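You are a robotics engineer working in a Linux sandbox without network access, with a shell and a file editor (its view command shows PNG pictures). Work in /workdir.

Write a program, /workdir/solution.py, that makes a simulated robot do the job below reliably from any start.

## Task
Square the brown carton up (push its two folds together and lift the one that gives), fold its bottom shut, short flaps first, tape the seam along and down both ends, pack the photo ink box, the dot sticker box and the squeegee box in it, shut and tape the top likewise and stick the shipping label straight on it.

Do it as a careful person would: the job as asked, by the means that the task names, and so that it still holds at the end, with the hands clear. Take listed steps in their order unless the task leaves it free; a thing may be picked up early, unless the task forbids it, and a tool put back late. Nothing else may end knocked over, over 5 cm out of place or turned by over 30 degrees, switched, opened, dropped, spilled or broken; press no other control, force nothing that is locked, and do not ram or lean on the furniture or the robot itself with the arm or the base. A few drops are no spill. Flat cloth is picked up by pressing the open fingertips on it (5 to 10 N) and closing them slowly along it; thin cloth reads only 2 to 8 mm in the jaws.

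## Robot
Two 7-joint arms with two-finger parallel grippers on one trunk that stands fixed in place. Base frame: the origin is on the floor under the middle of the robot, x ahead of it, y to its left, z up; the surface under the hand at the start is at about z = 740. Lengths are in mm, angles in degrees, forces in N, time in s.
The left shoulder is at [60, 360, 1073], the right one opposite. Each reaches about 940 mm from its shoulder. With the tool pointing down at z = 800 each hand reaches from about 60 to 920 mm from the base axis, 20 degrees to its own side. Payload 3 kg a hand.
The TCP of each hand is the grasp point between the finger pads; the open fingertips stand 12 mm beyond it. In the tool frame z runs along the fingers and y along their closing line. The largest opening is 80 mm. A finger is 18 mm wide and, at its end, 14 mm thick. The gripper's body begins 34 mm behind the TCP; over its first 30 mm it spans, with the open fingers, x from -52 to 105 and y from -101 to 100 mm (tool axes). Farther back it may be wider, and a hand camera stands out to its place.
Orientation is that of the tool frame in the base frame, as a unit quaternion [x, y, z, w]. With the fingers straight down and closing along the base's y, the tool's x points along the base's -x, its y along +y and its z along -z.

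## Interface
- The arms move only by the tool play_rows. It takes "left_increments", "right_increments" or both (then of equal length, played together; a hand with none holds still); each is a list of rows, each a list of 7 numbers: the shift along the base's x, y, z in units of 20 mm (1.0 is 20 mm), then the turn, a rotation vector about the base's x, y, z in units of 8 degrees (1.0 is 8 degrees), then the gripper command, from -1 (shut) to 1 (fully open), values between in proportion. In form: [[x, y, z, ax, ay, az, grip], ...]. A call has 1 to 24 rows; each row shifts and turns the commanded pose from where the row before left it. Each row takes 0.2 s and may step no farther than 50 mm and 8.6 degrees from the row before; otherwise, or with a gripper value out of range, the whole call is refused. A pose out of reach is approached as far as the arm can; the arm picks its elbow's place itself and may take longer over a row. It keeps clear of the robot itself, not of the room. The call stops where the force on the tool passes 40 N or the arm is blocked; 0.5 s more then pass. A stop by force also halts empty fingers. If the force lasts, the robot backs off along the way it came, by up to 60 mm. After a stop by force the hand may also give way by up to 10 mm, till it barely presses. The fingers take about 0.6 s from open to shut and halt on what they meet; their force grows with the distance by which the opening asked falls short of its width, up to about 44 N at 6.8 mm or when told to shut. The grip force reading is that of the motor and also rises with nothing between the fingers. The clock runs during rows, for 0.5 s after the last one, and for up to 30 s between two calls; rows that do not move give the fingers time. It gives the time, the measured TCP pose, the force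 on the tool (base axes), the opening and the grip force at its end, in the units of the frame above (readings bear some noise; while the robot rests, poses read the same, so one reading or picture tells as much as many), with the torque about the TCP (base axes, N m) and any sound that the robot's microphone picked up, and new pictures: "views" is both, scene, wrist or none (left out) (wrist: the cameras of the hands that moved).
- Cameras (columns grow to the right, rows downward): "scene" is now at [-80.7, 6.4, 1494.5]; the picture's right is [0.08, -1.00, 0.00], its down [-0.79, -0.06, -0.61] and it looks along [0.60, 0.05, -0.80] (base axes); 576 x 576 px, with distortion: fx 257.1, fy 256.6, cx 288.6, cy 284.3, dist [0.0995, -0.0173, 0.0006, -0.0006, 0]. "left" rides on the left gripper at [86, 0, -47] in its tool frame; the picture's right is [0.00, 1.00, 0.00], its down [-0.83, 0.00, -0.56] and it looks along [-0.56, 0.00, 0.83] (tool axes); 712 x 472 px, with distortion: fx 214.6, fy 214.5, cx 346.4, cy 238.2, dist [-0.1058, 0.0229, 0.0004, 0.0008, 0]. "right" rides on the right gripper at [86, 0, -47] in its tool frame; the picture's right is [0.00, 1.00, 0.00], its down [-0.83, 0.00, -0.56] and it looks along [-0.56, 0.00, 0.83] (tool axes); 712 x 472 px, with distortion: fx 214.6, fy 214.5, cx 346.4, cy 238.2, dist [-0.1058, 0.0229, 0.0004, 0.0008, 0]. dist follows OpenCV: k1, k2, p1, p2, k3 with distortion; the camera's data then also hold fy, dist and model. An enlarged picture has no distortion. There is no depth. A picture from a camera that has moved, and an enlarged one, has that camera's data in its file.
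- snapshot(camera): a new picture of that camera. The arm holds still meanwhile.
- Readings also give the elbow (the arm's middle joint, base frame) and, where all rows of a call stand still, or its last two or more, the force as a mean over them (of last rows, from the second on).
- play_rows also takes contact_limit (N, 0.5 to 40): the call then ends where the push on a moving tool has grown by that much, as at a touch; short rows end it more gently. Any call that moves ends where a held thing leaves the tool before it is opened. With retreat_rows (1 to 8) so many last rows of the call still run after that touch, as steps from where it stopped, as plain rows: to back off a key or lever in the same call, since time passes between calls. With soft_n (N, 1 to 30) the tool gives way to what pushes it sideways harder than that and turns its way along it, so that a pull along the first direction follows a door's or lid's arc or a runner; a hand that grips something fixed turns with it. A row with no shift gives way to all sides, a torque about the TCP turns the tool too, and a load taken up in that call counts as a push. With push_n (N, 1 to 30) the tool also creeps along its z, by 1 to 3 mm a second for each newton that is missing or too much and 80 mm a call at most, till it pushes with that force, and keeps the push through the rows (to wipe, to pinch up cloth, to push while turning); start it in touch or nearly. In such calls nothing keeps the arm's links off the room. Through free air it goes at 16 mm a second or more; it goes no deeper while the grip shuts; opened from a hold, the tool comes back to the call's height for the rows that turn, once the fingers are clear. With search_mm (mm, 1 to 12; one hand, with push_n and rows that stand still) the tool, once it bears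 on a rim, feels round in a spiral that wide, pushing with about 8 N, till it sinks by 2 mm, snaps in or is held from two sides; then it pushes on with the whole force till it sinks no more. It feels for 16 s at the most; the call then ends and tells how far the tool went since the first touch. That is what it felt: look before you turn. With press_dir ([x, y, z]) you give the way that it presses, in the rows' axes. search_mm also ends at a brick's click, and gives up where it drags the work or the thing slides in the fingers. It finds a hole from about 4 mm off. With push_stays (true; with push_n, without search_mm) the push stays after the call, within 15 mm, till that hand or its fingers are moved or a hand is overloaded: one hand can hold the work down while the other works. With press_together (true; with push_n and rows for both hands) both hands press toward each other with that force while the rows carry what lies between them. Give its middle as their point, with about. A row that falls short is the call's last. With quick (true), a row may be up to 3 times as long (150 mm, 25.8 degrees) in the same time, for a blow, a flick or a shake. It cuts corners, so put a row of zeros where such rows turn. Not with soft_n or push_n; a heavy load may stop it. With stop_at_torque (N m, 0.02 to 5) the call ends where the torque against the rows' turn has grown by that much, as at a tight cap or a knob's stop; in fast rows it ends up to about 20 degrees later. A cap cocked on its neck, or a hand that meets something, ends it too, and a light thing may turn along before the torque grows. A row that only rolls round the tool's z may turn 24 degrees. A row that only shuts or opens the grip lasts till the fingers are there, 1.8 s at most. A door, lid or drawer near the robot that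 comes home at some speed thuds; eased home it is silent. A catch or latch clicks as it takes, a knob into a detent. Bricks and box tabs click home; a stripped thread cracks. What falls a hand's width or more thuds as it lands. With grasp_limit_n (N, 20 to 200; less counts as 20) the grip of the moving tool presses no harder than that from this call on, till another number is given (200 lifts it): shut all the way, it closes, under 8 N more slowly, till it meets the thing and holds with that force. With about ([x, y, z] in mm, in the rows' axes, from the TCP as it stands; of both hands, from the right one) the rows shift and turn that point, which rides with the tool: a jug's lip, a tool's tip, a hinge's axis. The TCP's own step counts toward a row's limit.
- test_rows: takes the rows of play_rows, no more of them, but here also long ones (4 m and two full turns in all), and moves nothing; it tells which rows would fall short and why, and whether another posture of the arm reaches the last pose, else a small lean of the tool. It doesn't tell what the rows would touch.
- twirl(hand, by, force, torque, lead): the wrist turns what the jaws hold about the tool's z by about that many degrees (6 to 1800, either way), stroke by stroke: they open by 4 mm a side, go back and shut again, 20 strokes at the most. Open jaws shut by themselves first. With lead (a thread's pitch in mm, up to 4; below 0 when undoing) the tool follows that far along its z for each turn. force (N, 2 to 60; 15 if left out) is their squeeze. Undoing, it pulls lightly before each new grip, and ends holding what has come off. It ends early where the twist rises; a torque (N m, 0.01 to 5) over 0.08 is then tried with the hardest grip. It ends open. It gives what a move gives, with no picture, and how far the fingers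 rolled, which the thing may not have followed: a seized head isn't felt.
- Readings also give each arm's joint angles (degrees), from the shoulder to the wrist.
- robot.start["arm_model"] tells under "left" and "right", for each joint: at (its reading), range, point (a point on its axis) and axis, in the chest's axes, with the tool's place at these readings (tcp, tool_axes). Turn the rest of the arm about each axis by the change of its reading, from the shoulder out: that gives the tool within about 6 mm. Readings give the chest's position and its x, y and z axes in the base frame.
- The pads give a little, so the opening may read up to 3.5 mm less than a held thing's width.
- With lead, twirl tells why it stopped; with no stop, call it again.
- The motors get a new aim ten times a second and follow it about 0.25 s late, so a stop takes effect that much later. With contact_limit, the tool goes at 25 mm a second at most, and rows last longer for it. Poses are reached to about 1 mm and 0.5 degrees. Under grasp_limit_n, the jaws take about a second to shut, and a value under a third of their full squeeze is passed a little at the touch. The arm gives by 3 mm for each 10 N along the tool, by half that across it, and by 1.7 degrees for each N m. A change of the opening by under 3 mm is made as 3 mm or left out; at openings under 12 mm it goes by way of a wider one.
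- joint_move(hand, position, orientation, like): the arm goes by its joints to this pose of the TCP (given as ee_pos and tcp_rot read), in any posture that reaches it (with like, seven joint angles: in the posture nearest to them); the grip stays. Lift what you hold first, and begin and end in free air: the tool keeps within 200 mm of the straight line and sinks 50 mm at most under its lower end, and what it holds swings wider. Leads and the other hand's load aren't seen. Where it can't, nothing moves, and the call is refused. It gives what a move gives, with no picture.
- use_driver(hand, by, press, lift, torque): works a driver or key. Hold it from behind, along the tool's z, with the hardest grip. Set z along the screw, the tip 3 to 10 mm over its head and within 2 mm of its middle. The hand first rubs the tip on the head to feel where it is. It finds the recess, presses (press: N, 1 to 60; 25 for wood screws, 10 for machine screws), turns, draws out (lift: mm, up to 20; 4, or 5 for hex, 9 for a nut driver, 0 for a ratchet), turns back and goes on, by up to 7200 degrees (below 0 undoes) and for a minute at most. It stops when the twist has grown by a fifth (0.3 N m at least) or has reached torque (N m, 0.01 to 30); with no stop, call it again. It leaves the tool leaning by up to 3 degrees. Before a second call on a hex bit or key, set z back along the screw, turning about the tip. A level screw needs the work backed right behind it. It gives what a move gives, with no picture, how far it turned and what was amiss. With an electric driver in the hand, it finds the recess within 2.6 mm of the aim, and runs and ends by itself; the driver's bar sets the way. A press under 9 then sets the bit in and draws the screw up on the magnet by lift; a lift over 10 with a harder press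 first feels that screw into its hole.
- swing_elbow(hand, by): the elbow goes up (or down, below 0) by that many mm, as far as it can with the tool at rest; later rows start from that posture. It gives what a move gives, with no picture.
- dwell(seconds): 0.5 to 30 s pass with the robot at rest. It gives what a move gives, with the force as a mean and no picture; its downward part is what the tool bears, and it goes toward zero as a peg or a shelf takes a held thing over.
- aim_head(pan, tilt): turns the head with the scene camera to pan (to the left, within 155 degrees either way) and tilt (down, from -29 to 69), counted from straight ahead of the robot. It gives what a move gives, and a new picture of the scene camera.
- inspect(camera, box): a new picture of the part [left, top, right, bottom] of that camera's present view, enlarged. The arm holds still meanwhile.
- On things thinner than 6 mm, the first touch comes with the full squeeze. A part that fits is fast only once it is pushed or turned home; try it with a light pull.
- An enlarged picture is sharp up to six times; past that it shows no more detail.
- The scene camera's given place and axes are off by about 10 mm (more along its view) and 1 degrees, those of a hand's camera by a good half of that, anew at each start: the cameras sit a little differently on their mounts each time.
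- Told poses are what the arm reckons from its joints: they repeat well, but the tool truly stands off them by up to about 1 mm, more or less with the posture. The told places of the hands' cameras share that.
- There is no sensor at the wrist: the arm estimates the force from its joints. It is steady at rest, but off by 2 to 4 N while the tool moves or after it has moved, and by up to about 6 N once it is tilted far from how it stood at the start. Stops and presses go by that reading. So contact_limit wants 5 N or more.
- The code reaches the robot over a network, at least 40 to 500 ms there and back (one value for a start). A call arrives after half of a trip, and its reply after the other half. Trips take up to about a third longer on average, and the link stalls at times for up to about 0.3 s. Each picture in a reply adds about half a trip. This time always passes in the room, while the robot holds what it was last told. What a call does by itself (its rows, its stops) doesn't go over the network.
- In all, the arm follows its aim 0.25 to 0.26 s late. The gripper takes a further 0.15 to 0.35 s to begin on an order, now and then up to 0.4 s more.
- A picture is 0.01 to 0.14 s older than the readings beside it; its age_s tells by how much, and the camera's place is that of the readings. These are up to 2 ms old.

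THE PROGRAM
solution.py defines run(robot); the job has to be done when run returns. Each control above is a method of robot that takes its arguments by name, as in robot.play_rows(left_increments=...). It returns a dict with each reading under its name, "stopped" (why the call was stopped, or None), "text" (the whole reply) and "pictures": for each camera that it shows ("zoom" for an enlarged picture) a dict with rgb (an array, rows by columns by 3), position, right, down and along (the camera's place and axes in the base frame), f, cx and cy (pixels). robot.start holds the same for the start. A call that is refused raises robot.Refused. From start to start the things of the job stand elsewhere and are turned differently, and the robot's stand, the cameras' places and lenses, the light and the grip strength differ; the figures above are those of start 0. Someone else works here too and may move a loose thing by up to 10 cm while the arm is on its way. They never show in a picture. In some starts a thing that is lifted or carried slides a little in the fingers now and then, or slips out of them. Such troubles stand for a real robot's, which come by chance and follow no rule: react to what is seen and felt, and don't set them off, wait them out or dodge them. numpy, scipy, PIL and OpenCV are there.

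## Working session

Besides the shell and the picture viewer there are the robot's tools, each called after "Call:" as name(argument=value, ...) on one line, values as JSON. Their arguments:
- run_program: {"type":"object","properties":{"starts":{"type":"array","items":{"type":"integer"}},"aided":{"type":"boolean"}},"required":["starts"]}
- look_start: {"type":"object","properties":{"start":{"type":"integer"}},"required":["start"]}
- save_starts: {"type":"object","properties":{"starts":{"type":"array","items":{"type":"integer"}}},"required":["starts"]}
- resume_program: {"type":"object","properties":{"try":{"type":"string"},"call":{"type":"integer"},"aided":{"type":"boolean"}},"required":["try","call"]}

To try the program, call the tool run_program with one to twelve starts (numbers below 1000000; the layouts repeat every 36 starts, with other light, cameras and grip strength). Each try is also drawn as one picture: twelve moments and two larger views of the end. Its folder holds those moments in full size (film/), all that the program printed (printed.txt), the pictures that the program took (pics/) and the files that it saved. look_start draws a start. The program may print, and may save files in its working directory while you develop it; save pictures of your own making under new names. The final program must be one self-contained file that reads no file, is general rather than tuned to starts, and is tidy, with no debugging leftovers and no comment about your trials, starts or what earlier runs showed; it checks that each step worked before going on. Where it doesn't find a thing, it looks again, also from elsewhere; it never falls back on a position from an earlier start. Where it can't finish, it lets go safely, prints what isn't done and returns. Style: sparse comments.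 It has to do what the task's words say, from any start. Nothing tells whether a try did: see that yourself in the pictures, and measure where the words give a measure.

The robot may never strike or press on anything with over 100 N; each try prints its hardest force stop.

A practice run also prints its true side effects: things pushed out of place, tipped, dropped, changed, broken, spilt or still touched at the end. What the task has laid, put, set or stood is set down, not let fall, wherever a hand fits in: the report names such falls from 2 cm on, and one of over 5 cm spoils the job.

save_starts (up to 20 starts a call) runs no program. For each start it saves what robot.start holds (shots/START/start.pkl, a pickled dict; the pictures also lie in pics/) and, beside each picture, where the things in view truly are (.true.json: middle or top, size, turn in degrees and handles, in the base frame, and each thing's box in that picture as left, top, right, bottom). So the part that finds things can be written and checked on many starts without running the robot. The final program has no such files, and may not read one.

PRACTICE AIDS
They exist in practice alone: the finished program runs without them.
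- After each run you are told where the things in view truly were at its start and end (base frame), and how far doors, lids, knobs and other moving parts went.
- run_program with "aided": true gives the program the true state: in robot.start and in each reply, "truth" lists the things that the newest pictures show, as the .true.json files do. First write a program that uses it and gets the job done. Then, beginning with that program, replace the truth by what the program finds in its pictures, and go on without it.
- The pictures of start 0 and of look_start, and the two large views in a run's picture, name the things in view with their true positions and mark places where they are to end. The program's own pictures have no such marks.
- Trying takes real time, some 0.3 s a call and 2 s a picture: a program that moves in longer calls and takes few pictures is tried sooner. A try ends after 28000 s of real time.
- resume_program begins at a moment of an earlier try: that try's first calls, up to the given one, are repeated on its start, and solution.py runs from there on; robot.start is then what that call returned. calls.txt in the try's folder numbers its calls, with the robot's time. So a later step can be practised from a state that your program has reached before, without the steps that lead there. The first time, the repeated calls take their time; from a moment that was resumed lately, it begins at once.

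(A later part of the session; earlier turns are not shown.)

```bash
cd /workdir && ls && wc -l src/*.py
```

```text
__pycache__
dev
old
p.py
p_old.py
pics
runs
shots
solution.py
src
st
start0
tab.py
   94 src/00_base.py
  239 src/10_arm.py
  110 src/20_things.py
  107 src/30_poses.py
  230 src/35_sight.py
  170 src/40_job.py
   88 src/50_tape.py
  167 src/60_pack.py
   32 src/70_label.py
   75 src/90_run.py
 1312 total
```

```bash
cd /workdir && cat src/00_base.py src/10_arm.py
```

```text
"""Squares up a flat carton, tapes its bottom, packs it, tapes its top and labels it."""
import contextlib
import copy
import functools
import itertools
import cv2
import numpy as np
from scipy.spatial.transform import Rotation

TABLE=740.0
HANDS=('left','right')
OTHER={'left':'right','right':'left'}
SIDE={'left':1,'right':-1}
Z=np.array([0.0,0.0,1.0])

class Trouble(Exception):
    """A step did not go as planned."""

def expect(condition,otherwise):
    if not condition: raise Trouble(otherwise)

def vec(*values): return np.array(values,float)
def norm(v,axis=-1): return np.linalg.norm(v,axis=axis)
def unit(v): return np.asarray(v,float)/norm(v)
def sin(a): return np.sin(np.radians(a))
def cos(a): return np.cos(np.radians(a))
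def heading(a): return vec(cos(a),sin(a),0)
def bearing(v): return float(np.degrees(np.arctan2(v[1],v[0])))
def wrap(a,period=360): return (a+period/2)%period-period/2
def squared(a): return a-wrap(a,90)
def turn(axis,angle): return Rotation.from_rotvec(unit(axis)*np.radians(angle)).as_matrix()
def spin(a): return np.array([[cos(a),-sin(a),0],[sin(a),cos(a),0],[0,0,1]])
def on_table(p): return vec(p[0],p[1],TABLE)

def frame(z,x):
    z=unit(z); x=unit(x-z*np.dot(x,z))
    return np.column_stack([x,np.cross(z,x),z])

def lean(toward,angle,camera_low=True):
    """Fingers down and tipped toward a level direction, closing across it."""
    x=toward*cos(angle)+Z*sin(angle)
    return frame(toward*sin(angle)-Z*cos(angle),-x if camera_low else x)

def tip(point,R,opening=0):
    """The pose whose lowest fingertip corner is level with the point."""
    return point-12*R[:,2]+Z*(9*abs(R[2,0])+(opening/2+14)*abs(R[2,1])),R,opening

def shifted(pose,by,opening=None): return pose[0]+by,pose[1],pose[2] if opening is None else opening

def ease(n):
    k=np.arange(n); speed=np.minimum(1,np.minimum((k+1)/2,(n-k-0.5)/2.5))
    return np.cumsum(speed)/speed.sum()

class Glide:
    """A straight move; the tool's z swings the short way and the tool rolls about it."""
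    def __init__(self,a,b,long_way=False):
        self.p,self.R,self.shift,self.opening=a[0],a[1],b[0]-a[0],b[2]
        axis=np.cross(a[1][:,2],b[1][:,2])
        self.swing=axis/(norm(axis)+1e-12)*np.arctan2(norm(axis),a[1][:,2]@b[1][:,2])
        self.roll=bearing((Rotation.from_rotvec(self.swing).as_matrix()@a[1]).T@b[1][:,0])
        if long_way: self.roll-=360*np.sign(self.roll)
    def at(self,k): return self.p+self.shift*k,Rotation.from_rotvec(self.swing*k).as_matrix()@self.R@spin(self.roll*k),self.opening
    def steps(self,mm,degrees): return max(norm(self.shift)/mm,np.hypot(self.roll,np.degrees(norm(self.swing)))/degrees)

class Box:
    SIGNS=np.array(list(itertools.product((-1,1),repeat=3)))
    def __init__(self,middle,axes,half): self.middle,self.axes,self.half=middle,axes,np.asarray(half,float)
    def corners(self): return self.middle+(Box.SIGNS*self.half)@self.axes.T
    def distance(self,points):
        q=abs((points-self.middle)@self.axes)-self.half
        return norm(np.maximum(q,0))+np.minimum(q.max(-1),0)

def disc(middle,radius,half): return np.array([middle+radius*heading(a)+Z*z for a in range(0,360,15) for z in (-half,half)])

def shell(low,high,pitch):
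    axes=[np.linspace(a,b,int((b-a)/pitch)+2) for a,b in zip(low,high)]
    points=np.stack(np.meshgrid(*axes),-1).reshape(-1,3)
    return points[((points==low)|(points==high)).any(1)]

FINGER=shell((-9,0,-37),(9,1,12),7)
PALM=np.vstack([shell((-21,-101,-100),(21,101,-35),12),shell((-31,-45,-110),(31,45,-70),15),shell((-52,-15,-85),(-30,15,-48),10),
                shell((75,-14,-85),(105,14,-56),10),shell((21,-6,-80),(75,6,-62),12),
                [44*heading(a)-Z*z for a in range(0,360,20) for z in range(110,230,15)]])

def hand_points(pose):
    finger=FINGER.copy(); finger[:,1]=pose[2]/2+finger[:,1]*np.interp(finger[:,2],[-37,12],[25,14])
    return pose[0]+np.vstack([finger,finger*(1,-1,1),PALM])@pose[1].T

def clearance(poses,boxes):
    points=np.vstack([np.zeros((0,3))]+[hand_points(pose) for pose in poses]); gap=40
    for box in boxes:
        near=points[abs((points-box.middle)@box.axes[:,2])<box.half[2]+gap]
        gap=box.distance(near).min(initial=gap)
    return gap

class Arm:
    """Kinematics of one arm for many postures at once, with balls for its bulk."""
    RADII=vec(*[60]*8,35,35,60,60,46,46,46,26,26,26,26,20,20,26,26,50,25)
    BENDS=np.vstack([np.zeros(7),np.random.default_rng(0).uniform(-1,1,(40,7))*(60,50,60,30,60,50,30)])
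    CORES=np.r_[RADII[:-4],12,12,RADII[-2:]]
    EMPTY=np.array([(0,0,-150)]*2)
    def __init__(self,model,chest,side):
        self.side=side; self.zero=np.array(model['at']); self.low,self.high=(np.array(model['range'])+(5.0,-5.0)).T
        self.points=np.array(model['point'])+chest; self.axes=np.array([unit(a) for a in model['axis']])
        self.tcp=np.array(model['tcp'])+chest; self.tool=Rotation.from_matrix(np.array(model['tool_axes']).T).as_matrix()
        self.load=Arm.EMPTY
        self.cross=[np.cross(np.eye(3),a) for a in self.axes]
        self.seeds=self.low+(self.high-self.low)*np.random.default_rng(0).uniform(0.12,0.88,(90,7))
    def forward(self,q):
        n=len(q); R=np.tile(np.eye(3),(n,1,1)); t=np.zeros((n,3)); points,axes=np.empty((2,n,7,3))
        angle=(q-self.zero)[:,:,None,None]; s,c=sin(angle),1-cos(angle)
        for i,K in enumerate(self.cross):
            points[:,i]=R@self.points[i]+t; axes[:,i]=R@self.axes[i]
            R=R+R@(s[:,i]*K+c[:,i]*(K@K)); t=points[:,i]-R@self.points[i]
        return R@self.tcp+t,R@self.tool,points,axes
    def solve(self,pose,q,rounds):
        """Least joint motion toward a pose; a joint at its end stays there."""
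        for k in range(rounds+1):
            state=p,R,points,axes=self.forward(q)
            miss=np.hstack([(pose[0]-p)/1000,Rotation.from_matrix(pose[1]@R.transpose(0,2,1)).as_rotvec()])
            if k==rounds: return q,norm(miss*[1000,1000,1000,300,300,300]),state
            J=np.concatenate([np.cross(axes,p[:,None]-points)/1000,axes],2)
            for _ in range(2):
                change=(J@np.linalg.solve(J.transpose(0,2,1)@J+1e-5*np.eye(6),miss[...,None]))[...,0]
                stuck=np.where(change>0,q>=self.high,q<=self.low); J[stuck]=0
                if not stuck.any(): break
            q=np.clip(q+np.degrees(change*np.minimum(1,0.4/(abs(change).max(1,keepdims=True)+1e-9))),self.low,self.high)
    def postures(self,pose,q):
        kept=[]; seeds=np.vstack([q,self.seeds])
        for rounds in (22,8):
            found,miss,_=self.solve(pose,seeds,rounds)
            for x in found[(miss<2)&(abs(found[:,[0,2]]).max(1)<140)]:
                if not kept or abs(x-kept).max(1).min()>7: kept.append(x)
            if not kept: break
            seeds=np.repeat(kept,3,0); seeds+=np.random.default_rng(0).normal(0,16,seeds.shape)
        return np.array(kept).reshape(-1,7)
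    def balls(self,state):
        p,R,P,W=state; W=W*np.where(np.arange(7)%2,1,-self.side)[:,None]
        C=[P[:,2]-k*W[:,2] for k in (220,150,80)]+[P[:,3]+k*W[:,3] for k in (-60,0,60)]+[P[:,4]-k*W[:,4] for k in (300,220)]
        C+=[P[:,4]-k*W[:,4]-75*W[:,5] for k in (150,80)]+[P[:,5]+k*W[:,5] for k in (-70,10)]+[P[:,6]-k*W[:,6] for k in (160,95,30)]
        C+=[p+R@vec(0,y,-70) for y in (-75,-25,25,75)]+[p+R@vec(90,0,-68),p+R@vec(-35,0,-68),p+R@vec(0,28,-12),p+R@vec(0,-28,-12)]+[p+R@x for x in self.load]
        return np.stack(C,1)
    def comfort(self,q,state):
        """Degrees left to the joint limits; less where the shoulder is wound up, the arm stretched or the elbow near the table or the head's post."""
        elbow=state[2][:,3]; stretch=norm(state[2][:,5]-state[2][:,1]); limits=4+np.minimum(q-self.low,self.high-q).min(1)
        return np.min([limits,8+(135-abs(q[:,[0,2]]).max(1))/2,720-stretch,q[:,3]-20,(elbow[:,2]-930)/5,(norm(elbow[:,:2]-(-110,0))-160)/3],0)
    def spare(self,pose):
        """How much farther the wrist could reach."""
        way=pose[0]-210*pose[1][:,2]-self.points[1]; axial=way@pose[1][:,2]
        return 720-np.hypot(axial,np.sqrt(way@way-axial**2)-88)
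    def follow(self,poses,q):
        score=np.full(len(q),30.0); trace=[]
        for pose in poses:
            was=q; q,miss,state=self.solve(pose,q,3); trace.append(self.balls(state))
            score=np.min([score,self.comfort(q,state),np.where(miss>3,-50,99),(50-abs(q-was).max(1))/2],0)
        return q,score,np.stack(trace,1)

def apart(a,b):
    """Score for the gap between two arms' ball traces."""
    a,b,radii=a[...,:-4,:],b[...,:-4,:],Arm.RADII[:-4]
    square=(a*a).sum(-1)[...,None]+(b*b).sum(-1)[...,None,:]-2*a@np.swapaxes(b,-1,-2)
    return ((np.sqrt(abs(square))-radii[:,None]-radii).min((-3,-2,-1))-10)/1.5

def dense(steps,held):
    """Closely spaced poses of both hands along steps, each a dict of poses by hand."""
    path={h:[steps[0].get(h,held[h])] for h in HANDS}
    for step in steps[1:]:
        glides={h:Glide(path[h][-1],step.get(h,path[h][-1])) for h in HANDS}
        n=int(max(g.steps(40,10) for g in glides.values()))+1
        for h,g in glides.items(): path[h]+=[g.at(k/n) for k in range(1,n+1)]
    return path

class Way:
    """One arm's way to the start of a path: a glide or joint moves, and the postures these end in."""
    def __init__(self,glide,postures,cost,score,transit):
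        self.glide,self.postures,self.cost,self.score,self.transit=glide,postures,cost,score,transit
        self.trace=self.end=None

class Plan:
    def __init__(self,score,value,rise,entry,ways,order):
        self.score,self.value,self.rise,self.entry,self.ways,self.order=score,value,rise,entry,ways,order
        self.elbow_room=apart(ways['left'].trace,ways['right'].trace)

class Bot:
    """Moves the two arms by absolute poses (place, axes, opening)."""
    def __init__(self,robot):
        self.robot=robot; self.last=start=robot.start
        self.arm={h:Arm(start['arm_model'][h],np.array(start['chest position']),SIDE[h]) for h in HANDS}
        self.aim={h:self.pose(h) for h in HANDS}
        self.room=[]
    def pose(self,h): return np.array(self.last[h+'_ee_pos']),Rotation.from_quat(self.last[h+'_tcp_rot']).as_matrix(),self.width(h)
    def width(self,h): return self.last[h+'_grip_width']
    def force(self,h): return np.array(self.last[h+'_wrist_force'])
    def squeeze(self,left): return (self.force('left')-self.force('right'))@left/2
    def joints(self,h): return np.array(self.last[h+'_joint angles'])
    def balls(self,h): return self.arm[h].balls(self.arm[h].forward(self.joints(h)[None]))[0]

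    def play(self,steps,**options):
        """One row for each step. Returns whether a touch, where one is asked for, ended the move."""
        rows={h:[] for h in steps[0]}
        for step in steps:
            for h,(p,R,opening) in step.items():
                twist=Rotation.from_matrix(R@self.aim[h][1].T).as_rotvec(degrees=True)
                rows[h].append(np.r_[(p-self.aim[h][0])/20,twist/8,np.clip(opening/40-1,-1,1)].tolist()); self.aim[h]=p,R,opening
        for i in range(0,len(steps),24):
            try:
                self.last=self.robot.play_rows(**{h+'_increments':rows[h][i:i+24] for h in rows},**options)
                fault=self.last['stopped'] or next((str(v) for k,v in self.last.items() if 'out of reach' in k),None)
                touched='contact_limit' in options and bool(self.last['stopped']) and 'left the tool' not in fault
            except self.robot.Refused as refusal: fault,touched=str(refusal),False
            if fault:
                for h in rows: self.aim[h]=self.pose(h)[:2]+self.aim[h][2:]
                if touched: return True
                raise Trouble(fault)
        return False
    def sweep(self,glides,step=45,swing=8.4,hold=0,**options):
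        need=max(g.steps(step,swing) for g in glides.values()); n=1 if need*step<=6 else 3
        while np.diff(np.r_[0,ease(n)]).max()*need>1: n+=1
        return self.play([{h:g.at(k) for h,g in glides.items()} for k in np.r_[ease(n),np.ones(hold)]],**options)
    def go(self,poses,**options): return self.sweep({h:Glide(self.aim[h],pose) for h,pose in poses.items()},**options)
    def settle(self,poses,**options):
        """The same, and later moves make up for what the unloaded arms fell short by."""
        self.go(poses,hold=1,**options)
        for h in poses: self.aim[h]=self.pose(h)[:2]+self.aim[h][2:]
    def grip(self,h,opening,**options): self.go({h:shifted(self.aim[h],0,opening)},hold=2,**options)

    def raised(self,h,pose,ceiling):
        lowest=np.r_[hand_points(pose)[:,2],pose[0][2]+self.arm[h].load@pose[1][2]-Arm.RADII[-2:]].min()
        if lowest>=ceiling: return pose
        pose=shifted(pose,Z*(ceiling-lowest)); inward=unit((self.arm[h].points[1]-pose[0])*(1,1,0))
        return shifted(pose,inward*max(0,25-self.arm[h].spare(pose))*1.2)
    def free(self,trace):
        """Score for the gap between ball traces and the room."""
        gap=(trace[...,:15,2]-Arm.RADII[:15]-TABLE).min((-2,-1))
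        for box in self.room: gap=np.minimum(gap,(box.distance(trace)-Arm.CORES).min((-2,-1)))
        return gap/1.5
    def passable(self,trace,ceiling,slack):
        dip=(trace[...,2]-Arm.RADII)[...,6:].min((-2,-1))-ceiling
        return np.minimum(self.free(trace)+slack,40+dip)
    def ways(self,h,rise,entry,ceiling):
        arm=self.arm[h]; q=self.joints(h)[None]
        if entry is None: return [Way(None,q,0,30,self.balls(h)[None].repeat(11,0))]
        up=Glide(self.aim[h],rise); q=arm.follow([up.at(k) for k in np.linspace(0,1,6)],q)[0]; out=[]
        slack=max(0,20-arm.comfort(q,arm.forward(q))[0]); fade=np.linspace(1,0,11)
        for long_way in (False,True):
            glide=Glide(rise,entry,long_way); n=10*(int(glide.steps(40,10)/10)+1)
            if abs(glide.roll)<300:
                end,score,trace=arm.follow([glide.at(k/n) for k in range(n+1)],q); trace=trace[0,::n//10]
                out.append(Way(glide,end,long_way,min(score[0]+min(slack,15)*(score[0]>0),self.passable(trace,ceiling,slack)),trace))
        ends=arm.postures(entry,q); stops=np.vstack([ends,arm.postures(rise,q)[::2]])
        for end in ends:
            middle=(q+end)/2
            for vias in (middle,np.vstack([middle+Arm.BENDS,stops])):
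                lines=end+(q-end)*fade[:,None]+(vias-middle)[:,None]*(1-abs(2*fade-1))[:,None]; state=arm.forward(lines.reshape(-1,7))
                traces=arm.balls(state).reshape(len(vias),11,-1,3); comfort=arm.comfort(lines.reshape(-1,7),state).reshape(-1,11)
                scores=np.minimum((comfort+slack*fade).min(1),self.passable(traces,ceiling,slack))
                wander=norm(state[0].reshape(-1,11,1,3)-np.linspace(rise[0],entry[0],11)).min(2).max(1)
                costs=2+np.maximum(wander-100,0)/25+norm(vias-q)/80+norm(vias-end)/80; i=(np.minimum(scores,18)-costs).argmax()
                if scores[i]>min(comfort[0,-1],15)-2 and wander[i]<130: break
            out.append(Way(None,lines[i,[5,10] if i else [10]],costs[i],scores[i],traces[i]))
        return out
    def options(self,h,ways,poses):
        ends,scores,traces=self.arm[h].follow(poses,np.array([way.postures[-1] for way in ways]))
        for way,end,score,trace in zip(ways,ends,np.minimum(scores,self.free(traces)),traces):
            way.end,way.score,way.trace=end,min(way.score,score),trace
        return ways
    def best_trace(self,h,poses):
        """Score and ball trace of the arm's best posture for a path, from wherever."""
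        starts=self.arm[h].postures(poses[0],self.joints(h))
        if not len(starts): return -50,None
        _,scores,traces=self.arm[h].follow(poses,starts); scores=np.minimum(scores,self.free(traces))
        return scores.max(),traces[scores.argmax()]
    def plan(self,steps,ceiling,later=None):
        """Picks postures for the hands in the first step that last through all steps.

        The hands get there above the ceiling. Later steps are those that the left arm
        goes on to without a break, while the right one starts anew."""
        rise={h:self.raised(h,self.aim[h],ceiling) for h in steps[0]}
        entry={h:self.raised(h,steps[0][h],ceiling) for h in steps[0]}
        path=dense([entry]+steps,self.aim)
        ways={h:self.options(h,self.ways(h,rise.get(h),entry.get(h),ceiling),path[h]) for h in HANDS}
        if later:
            path=dense(later,{h:path[h][-1] for h in HANDS}); right=self.best_trace('right',path['right'])[1]
            _,scores,traces=self.arm['left'].follow(path['left'],np.array([way.end for way in ways['left']]))
            if right is not None: scores=np.minimum(scores,apart(traces,right))
            for way,score in zip(ways['left'],np.minimum(scores,self.free(traces))): way.score=min(way.score,score)
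        best=None; shortlist=[sorted(ways[h],key=lambda way:way.cost-min(way.score,20))[:12] for h in HANDS]
        for a,b in itertools.product(*shortlist):
            if best and min(a.score,b.score,20)-a.cost-b.cost<=best.value: continue
            orders=[(min(apart(a.transit,b.transit[:1]),apart(a.transit[-1:],b.transit),20),HANDS),
                    (min(apart(a.transit[:1],b.transit),apart(a.transit,b.transit[-1:]),20),HANDS[::-1])]
            if a.glide and b.glide: orders.insert(0,(min(apart(a.transit,b.transit),20),None))
            passing,order=max(orders,key=lambda o:o[0])
            score=min(a.score,b.score,passing,apart(a.trace,b.trace)); value=score-a.cost-b.cost
            if not best or value>best.value: best=Plan(score,value,rise,entry,dict(left=a,right=b),order)
        return best
    def enter(self,plan):
        """Takes the hands over the ceiling to above the first step of a plan."""
        if plan is None or plan.score<0: raise Trouble('no posture fits the move')
        if any(norm(plan.rise[h][0]-self.aim[h][0])>1 for h in plan.rise): self.go(plan.rise)
        if plan.order is None: self.sweep({h:plan.ways[h].glide for h in HANDS})
        for h in plan.order or ():
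            if plan.ways[h].glide: self.sweep({h:plan.ways[h].glide})
            elif h in plan.entry:
                for posture in plan.ways[h].postures: self.swing(h,posture)
    def swing(self,h,posture,splits=2):
        """A joint move, in parts where the tool would stray far from the straight line or the robot finds no way."""
        q=self.joints(h); p,R=self.arm[h].forward(np.array([q,(q+posture)/2,posture]))[:2]
        whole=not splits or norm(p[1]-(p[0]+p[2])/2)<140
        if whole:
            try: self.last=self.robot.joint_move(hand=h,position=p[2].tolist(),orientation=Rotation.from_matrix(R[2]).as_quat().tolist(),like=posture.tolist())
            except self.robot.Refused as refusal:
                if not splits: raise Trouble(str(refusal)) from None
                whole=False
        if not whole: self.swing(h,(q+posture)/2,splits-1); self.swing(h,posture,splits-1)
        self.aim[h]=self.pose(h)[:2]+self.aim[h][2:]
        if self.last['stopped']: raise Trouble(self.last['stopped'])
    def best(self,choices,ceiling,good=10):
        """Plans (steps, note) pairs in turn until one is good; returns the best plan and its note."""
        plans=[]
        for steps,note in choices:
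            plans.append((self.plan(steps,ceiling),note))
            if plans[-1][0].score>=good: break
        return max(plans,key=lambda x:x[0].score,default=(None,None))
    def spare(self,steps): return min(self.arm[h].spare(pose) for step in steps for h,pose in step.items())
    def approach(self,steps,ceiling,later=None):
        """Takes the hands to above the first step; if that is a tight fit, by way of their places aside."""
        plan=self.plan(steps,ceiling,later); empty={h:ASIDE[h] for h in steps[0] if self.aim[h][2]>0}
        if plan.score<min(6,plan.elbow_room) and empty:
            detour=self.plan([empty],ceiling)
            if detour.score>plan.score: self.enter(detour); plan=self.plan(steps,ceiling,later)
        self.enter(plan)
    def ready(self,steps,ceiling): self.approach(steps,ceiling); self.go(steps[0])
```

```bash
cd /workdir && cat src/20_things.py src/30_poses.py
```

```text
CARD=3.5
ITEMS={'photo ink box':(105,42,42),'dot sticker box':(58,56,38),'squeegee box':(90,54,24)}
SIZES={**ITEMS,'label feeder':(120,118,75)}
PAINT=dict(zip(ITEMS,('teal','purple','orange')))
LABEL_HEIGHT=75

class Thing:
    """A camera sees a thing as convex parts, each a colour and its corners. SPREAD is how unsure each of its numbers is."""
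    SPREAD=vec(30,30,10)
    PERIOD=360
    def vary(self,by): self.middle,self.yaw=self.middle+vec(by[0],by[1],0),self.yaw+by[2]
    def like(self,**changes):
        other=copy.deepcopy(self); vars(other).update(changes)
        return other
    def near(self,other,mm=12,degrees=6): return norm(self.middle-other.middle)<mm and abs(wrap(self.yaw-other.yaw))<degrees

class Block(Thing):
    """A box that stands on the table, or on something of the given height."""
    PERIOD=180
    def __init__(self,name,middle,yaw,base=0): self.name,self.middle,self.yaw,self.base,self.size=name,on_table(middle),yaw,base,vec(*SIZES[name])
    def box(self): return Box(self.middle+Z*(self.base+self.size[2]/2),spin(self.yaw),self.size/2)
    def faces(self):
        """The box as it may have come to rest."""
        sizes=sorted(self.size,reverse=True)
        return [self]+[self.like(size=vec(*sizes[:i],*sizes[i+1:],sizes[i])) for i in range(3) if abs(sizes[i]-self.size[2])>4]
    def parts(self): return [(PAINT[self.name],self.box().corners())]
    def outline(self): return self.middle+(shell(-self.size/2,self.size/2,20)+Z*self.size[2]/2)@spin(self.yaw).T

class Label(Thing):
    name='label'
    PERIOD=180
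    def __init__(self,middle,yaw): self.middle,self.yaw=middle,yaw
    def parts(self): return [('white',Box(self.middle,spin(self.yaw),(38.3,57.5,0)).corners())]

class Feeder(Block):
    PERIOD=360
    def faces(self): return [self]
    def parts(self):
        back=heading(self.yaw+90); body=Box(self.middle+back*4.5+Z*36.7,spin(self.yaw),(59.3,53.5,36.7))
        return [('dark',body.corners())]+Label(self.middle-back*25.8+Z*LABEL_HEIGHT,self.yaw).parts()

class Carton(Thing):
    """Lying, its middle is that of the wall it lies on. The flaps are the upper ones: left, right, far, near."""
    name='carton'
    SPREAD=vec(30,30,10,8,4,4,4,4)
    PERIOD=180
    def __init__(self,middle,yaw,stance='lying',skew=2,flaps=(0,0,0,0)): self.middle,self.yaw,self.stance,self.skew,self.flaps=on_table(middle),yaw,stance,skew,vec(*flaps)
    @property
    def left(self): return -heading(self.yaw)
    @property
    def far(self): return heading(self.yaw+90)
    @property
    def top(self): return 178.75 if self.stance=='inverted' else 104.75
    @property
    def ceiling(self): return TABLE+50+(160*sin(self.skew) if self.stance=='lying' else self.top+75*cos(self.flaps).max())
    def at(self,along,across,up=0): return self.middle+self.left*along+self.far*across+Z*(self.top+up)
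    def outline(self):
        """Points round its foot."""
        side=-self.left*cos(self.skew)+self.far*sin(self.skew)
        if self.stance=='lying': return self.middle-self.left*75+shell((-180,-126,0),(180,126,10),20)@spin(self.yaw).T
        return self.middle+shell((-108,-78,0),(108,78,10),20)@np.array([self.left,side,Z])
    def vary(self,by):
        super().vary(by)
        if self.skew>10: self.skew+=by[3]
        if self.stance!='lying': self.flaps=self.flaps+by[4:]
    def parts(self):
        parts=[('card',plate.corners()) for plate in self.plates()]
        if self.stance=='upright': parts.append(('card',Box(self.middle+Z*3.5,spin(self.yaw),(103,77,3.4)).corners()))
        return parts
    def plates(self):
        u,v,up,base=-self.left,self.far,Z,self.middle+Z*(self.top-52.5)
        if self.stance=='lying':
            v,up=Z,-self.far; base=self.middle+u*75*cos(self.skew)+Z*(75*sin(self.skew)+CARD)
        side=u*cos(self.skew)+v*sin(self.skew); out=u*sin(self.skew)-v*cos(self.skew); plates=[]
        walls=[(-105*u-1.3*out,-out,side,76,72.4,0),(105*u+1.3*out,out,side,76,72.4,0),(75*side+1.75*v,v,u,106,102.4,1.75),(-75*side-1.75*v,-v,u,106,102.4,1.75)]
        for (offset,normal,edge,half,flap_half,lift),angle in zip(walls,self.flaps):
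            plates.append(Box(base+offset,np.column_stack([normal,edge,up]),(1.75,half,50.75)))
            along=up*cos(angle)-normal*sin(angle); length=37.3+lift/2
            plates.append(Box(base+offset+up*(49+lift)+along*length,np.column_stack([np.cross(edge,along),edge,along]),(1.75,flap_half,length)))
            if self.stance!='upright': plates.append(Box(base+offset-up*(49+lift+length),np.column_stack([normal,edge,up]),(1.75,flap_half,length)))
        return plates

class Gun(Thing):
    """The tape gun. Its x runs from the middle of the handle toward the roller, and z is up where it lies."""
    name='tape gun'
    ROLLER=vec(235,-33,0)
    ROLL=vec(127,25,0)
    GRIP=vec(35,0,0),lean(vec(1,0,0),30)
    def __init__(self,middle,yaw): self.middle,self.yaw=on_table(middle),yaw
    SHAPE=[('red',Box(vec(5.5,0,-0.5),np.eye(3),(64.5,10.2,14.5)).corners()),('red',disc(vec(130,26.6,23.5),36.8,0)),('tape',disc(vec(130,26.6,-0.5),54.3,24))]
    def pose(self): return self.middle+Z*29,spin(self.yaw)
    def parts(self):
        middle,axes=self.pose()
        return [(colour,middle+corners@axes.T) for colour,corners in Gun.SHAPE]
    def boxes(self):
        parts=(((0,0,29),(60,12,17)),((127,25,29),(55,55,29)),((160,-20,29),(90,28,29)))
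        return [Box(self.middle+spin(self.yaw)@vec(*middle),spin(self.yaw),half) for middle,half in parts]
    def grasp(self,along=35,tilt=30,camera_low=True,roll=0,height=29):
        axis=heading(self.yaw)
        return self.middle+Z*height+axis*along,turn(axis,roll)@lean(axis,tilt,camera_low),60

class HeldGun(Gun):
    """The gun in the jaws, where it can slide and turn. The grip is the hand's place and axes in the gun's frame."""
    SPREAD=vec(6,4,4)
    def __init__(self,hand,grip): self.hand,self.grip=hand,grip
    def vary(self,by): self.grip=self.grip[0]+vec(by[0],0,by[1]),turn(vec(0,1,0),by[2])@self.grip[1]
    def pose(self):
        axes=self.hand[1]@self.grip[1].T
        return self.hand[0]-axes@self.grip[0],axes

def both(pose): return {h:pose(h) for h in HANDS}
def right_only(poses): return [dict(right=pose) for pose in poses]

def camera_hand(target,toward,tilt,distance):
    """The hand's camera looks at the target from that far, tipped from the vertical toward a level direction."""
    R=lean(toward,tilt-34)
    return target-distance*(toward*sin(tilt)-Z*cos(tilt))-R@vec(86,0,-47),R,80

ASIDE=dict(left=(vec(420,390,1160),lean(heading(10),15),80),right=(vec(480,-520,1060),lean(heading(25),10),80))

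def drag_hands(k,z): return dict(left=(k.middle+k.left*55+Z*z,lean(-k.left,8),0),right=(k.middle-k.left*180+Z*z,lean(k.left,0,False),0))

def fold_hands(k,angle,squeeze=None,z=0,lag=False):
    """A fingertip edge in the crease of each fold of the lying carton, where a squeeze opens it best; the right one carries its fold up."""
    u=-k.left; x=80*np.clip((angle-25)/65,0,1)**1.3; late=np.clip((angle-45)/45,0,1); early=np.interp(angle,[14,45],[1,0])
    if squeeze is None: squeeze=np.interp(angle,[8,25,40],[9,3,0])
    if lag: x,late,early=80,1,0
    tilt=4+30*late+2*(1-early); L,R=lean(u,tilt),lean(-u,18*early-4,False)
    left=k.middle+u*(x+0.8*squeeze-105)+Z*(1.9+18*sin(tilt)+np.interp(angle,[2,6,30],[0,2,3])+z)
    right=k.middle+u*(x-1.2*squeeze+105+150*cos(angle))+Z*(150*sin(angle)-3+6.3*early-8*late+z)
    return dict(left=(left-12*L[:,2]+9*L[:,0],L,50),right=(right-12*R[:,2]-9*R[:,0],R,50))

def pinch_hands(k,opening=0,z=0,out=75):
    """Each hand on one long flap of the upturned carton."""
    wall=75*(k.far*sin(k.skew)-k.left*cos(k.skew))+1.75*k.far
    return both(lambda h:(k.middle-SIDE[h]*(wall-k.left*out)+Z*(240+z),lean(-k.left*SIDE[h],28),opening))

def short_hands(k,x,z):
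    """The back of a finger x inside each short flap's crease."""
    def hand(h):
        inward=-SIDE[h]*k.left; R=frame(inward*sin(10)-Z*cos(10),-k.far)
        return k.at(0,0,z-4.5)+inward*(x-105)-40*(inward*cos(10)+Z*sin(10))-12*R[:,2],R,80
    return both(hand)

def hold_hand(k,z): return tip(k.at(0,-42,z),lean(k.far,8),80)
def far_hand(k,across,z): return tip(k.at(70,across,z),lean(spin(np.interp(across,[65,150],[45,60]))@-k.far,45))
def near_hand(k,across,z): return tip(k.at(-50,-across,z),lean(k.far,12))
def straddle_hand(k,z): return tip(k.at(52,0,z),lean(spin(45)@-k.far,45),70)
def beside_hand(k,z): return tip(k.at(40,60,z),lean(spin(25)@-k.far,40))

def long_arc(angle):
    flared=[(165,22),(158,22),(150,22),(141,27),(133,32),(120,42),(107,52)] if angle<-8 else [(130,57),(118,57),(106,57)]
    return flared+[(95,57),(85,57),(75,55),(65,50),(56,41),(49,31),(44,20),(40,9),(38,2),(38,-1)]

def long_steps(k):
    far,near=long_arc(k.flaps[2]),long_arc(k.flaps[3])
    steps=[dict(left=far_hand(k,*far[0]),right=hold_hand(k,100)),dict(right=hold_hand(k,-21))]+[dict(left=far_hand(k,*p)) for p in far[::3]]
    steps+=right_only([hold_hand(k,100),near_hand(k,near[0][0],90),near_hand(k,*near[0]),near_hand(k,*near[-1])])
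    return steps+[dict(left=straddle_hand(k,-6))]

def gun_hand(k,grip,along,up,pitch,pry=0):
    """The right hand's pose for the roller's axle over the seam, with the handle ahead and pitched up. The hand is pitched more by the angle that the gun pries the jaws."""
    x=-cos(pitch)*k.left-sin(pitch)*Z; y=-sin(pitch)*k.left+cos(pitch)*Z; axes=np.column_stack([x,y,np.cross(x,y)])
    return k.at(along,0,up+1.75)+axes@(grip[0]-Gun.ROLLER),axes@spin(-pry)@grip[1],0

def roller_hand(k,grip,run,pitch,press,pry=0,drag=2):
    """The same for a point run mm along the tape from mid seam, aimed so that the yielding arm presses with that force."""
    end=np.sign(run); over=abs(run)-108.5; normal=heading(90-end*90*np.clip(over/20,0,1))[:2]
    axle=vec(end*min(abs(run),108.5),-max(over-20,0))+12*normal
    force=press*normal-drag*vec(normal[1],-normal[0])
    lever=200*vec(-sin(pitch),cos(pitch))-33*vec(cos(pitch),sin(pitch))
    along,up=axle-0.25*(force-(0,3.5))-4.4e-5*(force@lever-315*cos(pitch))*lever
    return gun_hand(k,grip,along,up,pitch,pry)

def tape_steps(k,grip):
    first=[(-150,20,92),(-112,-52,97),(-112,5,97),(-105,9,80),(-40,10,80)]; rest=[(110,9,75),(135,14,60),(130,-4,24),(114,-58,20),(195,-10,55),(170,70,75),(0,90,85)]
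    steps=right_only(gun_hand(k,grip,*p) for p in first)+[dict(left=p) for p in (straddle_hand(k,25),beside_hand(k,20),beside_hand(k,-8))]
    return steps+right_only(gun_hand(k,grip,*p) for p in rest)

def clamp_hands(middle,yaw,turned,tilt,squeeze):
    """Both hands' open fingertips on the end walls of a carton that is turned about its seam."""
    up=turn(-heading(yaw),turned)@Z
    def hand(h):
        inward=SIDE[h]*heading(yaw); R=frame(inward*cos(tilt)-up*sin(tilt),-up)
        return middle-inward*(108.5-squeeze+9*abs(sin(tilt)))-12*R[:,2],R,80
    return both(hand)

def flare_hands(k,long,angle,z=0):
    """A finger inside each short or each long flap; of the long ones the left hand takes the near one."""
    def hand(h):
        out,R=SIDE[h]*k.left,lean(k.far,0)
        early=np.interp(angle,[-8,35],[1,0])*long
        if long: out,R=(-k.far,lean(-k.left,38,False)) if h=='left' else (k.far,turn(k.left,-10)@lean(k.left,12))
        point=k.at(15*long+12*early*SIDE[h],0,3.5*long-3.25)+out*(106.75-30*long+54*sin(angle)-2*cos(angle))+Z*(54*cos(angle)+2*sin(angle)+9*abs(R[2,0])+z)
        return point+40*R[:,1]*np.sign(R[:,1]@out)-12*R[:,2],R,80
    return both(hand)

def label_hand(point,toward,pitch,side,opening):
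    """The fingers point toward a level direction and down, one above the other, with the camera on that side."""
    z=toward*cos(pitch)-Z*sin(pitch)
    return point-12*z,frame(z,side*np.cross(Z,toward)),opening

def feeder_hand(feeder,side,x,z,opening=0):
    toward=heading(feeder.yaw+90)
    return label_hand(feeder.middle+toward*(x-82)+Z*(LABEL_HEIGHT+z),toward,40,side,opening)

def lay_hand(k,side,along,z,pitch=45,opening=0): return label_hand(k.at(along,-36,z),-k.left,pitch,side,opening)
def dab_hand(k,along,z): return tip(k.at(along,-36,z),lean(k.left,25),30)

def lifted(grasp,slant,height,opening=None): return shifted(grasp,Z*height+slant*max(height-22,0),opening)

def block_hand(block,angle,tilt,offset=0,roll=0,camera_low=False):
    """A grasp from above, with the fingers tipped toward that angle from the block's length and that far from its middle."""
    toward=heading(block.yaw+angle); R=turn(toward,roll)@lean(toward,tilt,camera_low)
    depth=min(14+27*abs(sin(roll)),block.size[2]-3-9*sin(tilt)-50*abs(sin(roll)))
    return block.middle+Z*(block.base+block.size[2]-depth)+heading(block.yaw+squared(angle))*offset-12*R[:,2],R,80
```

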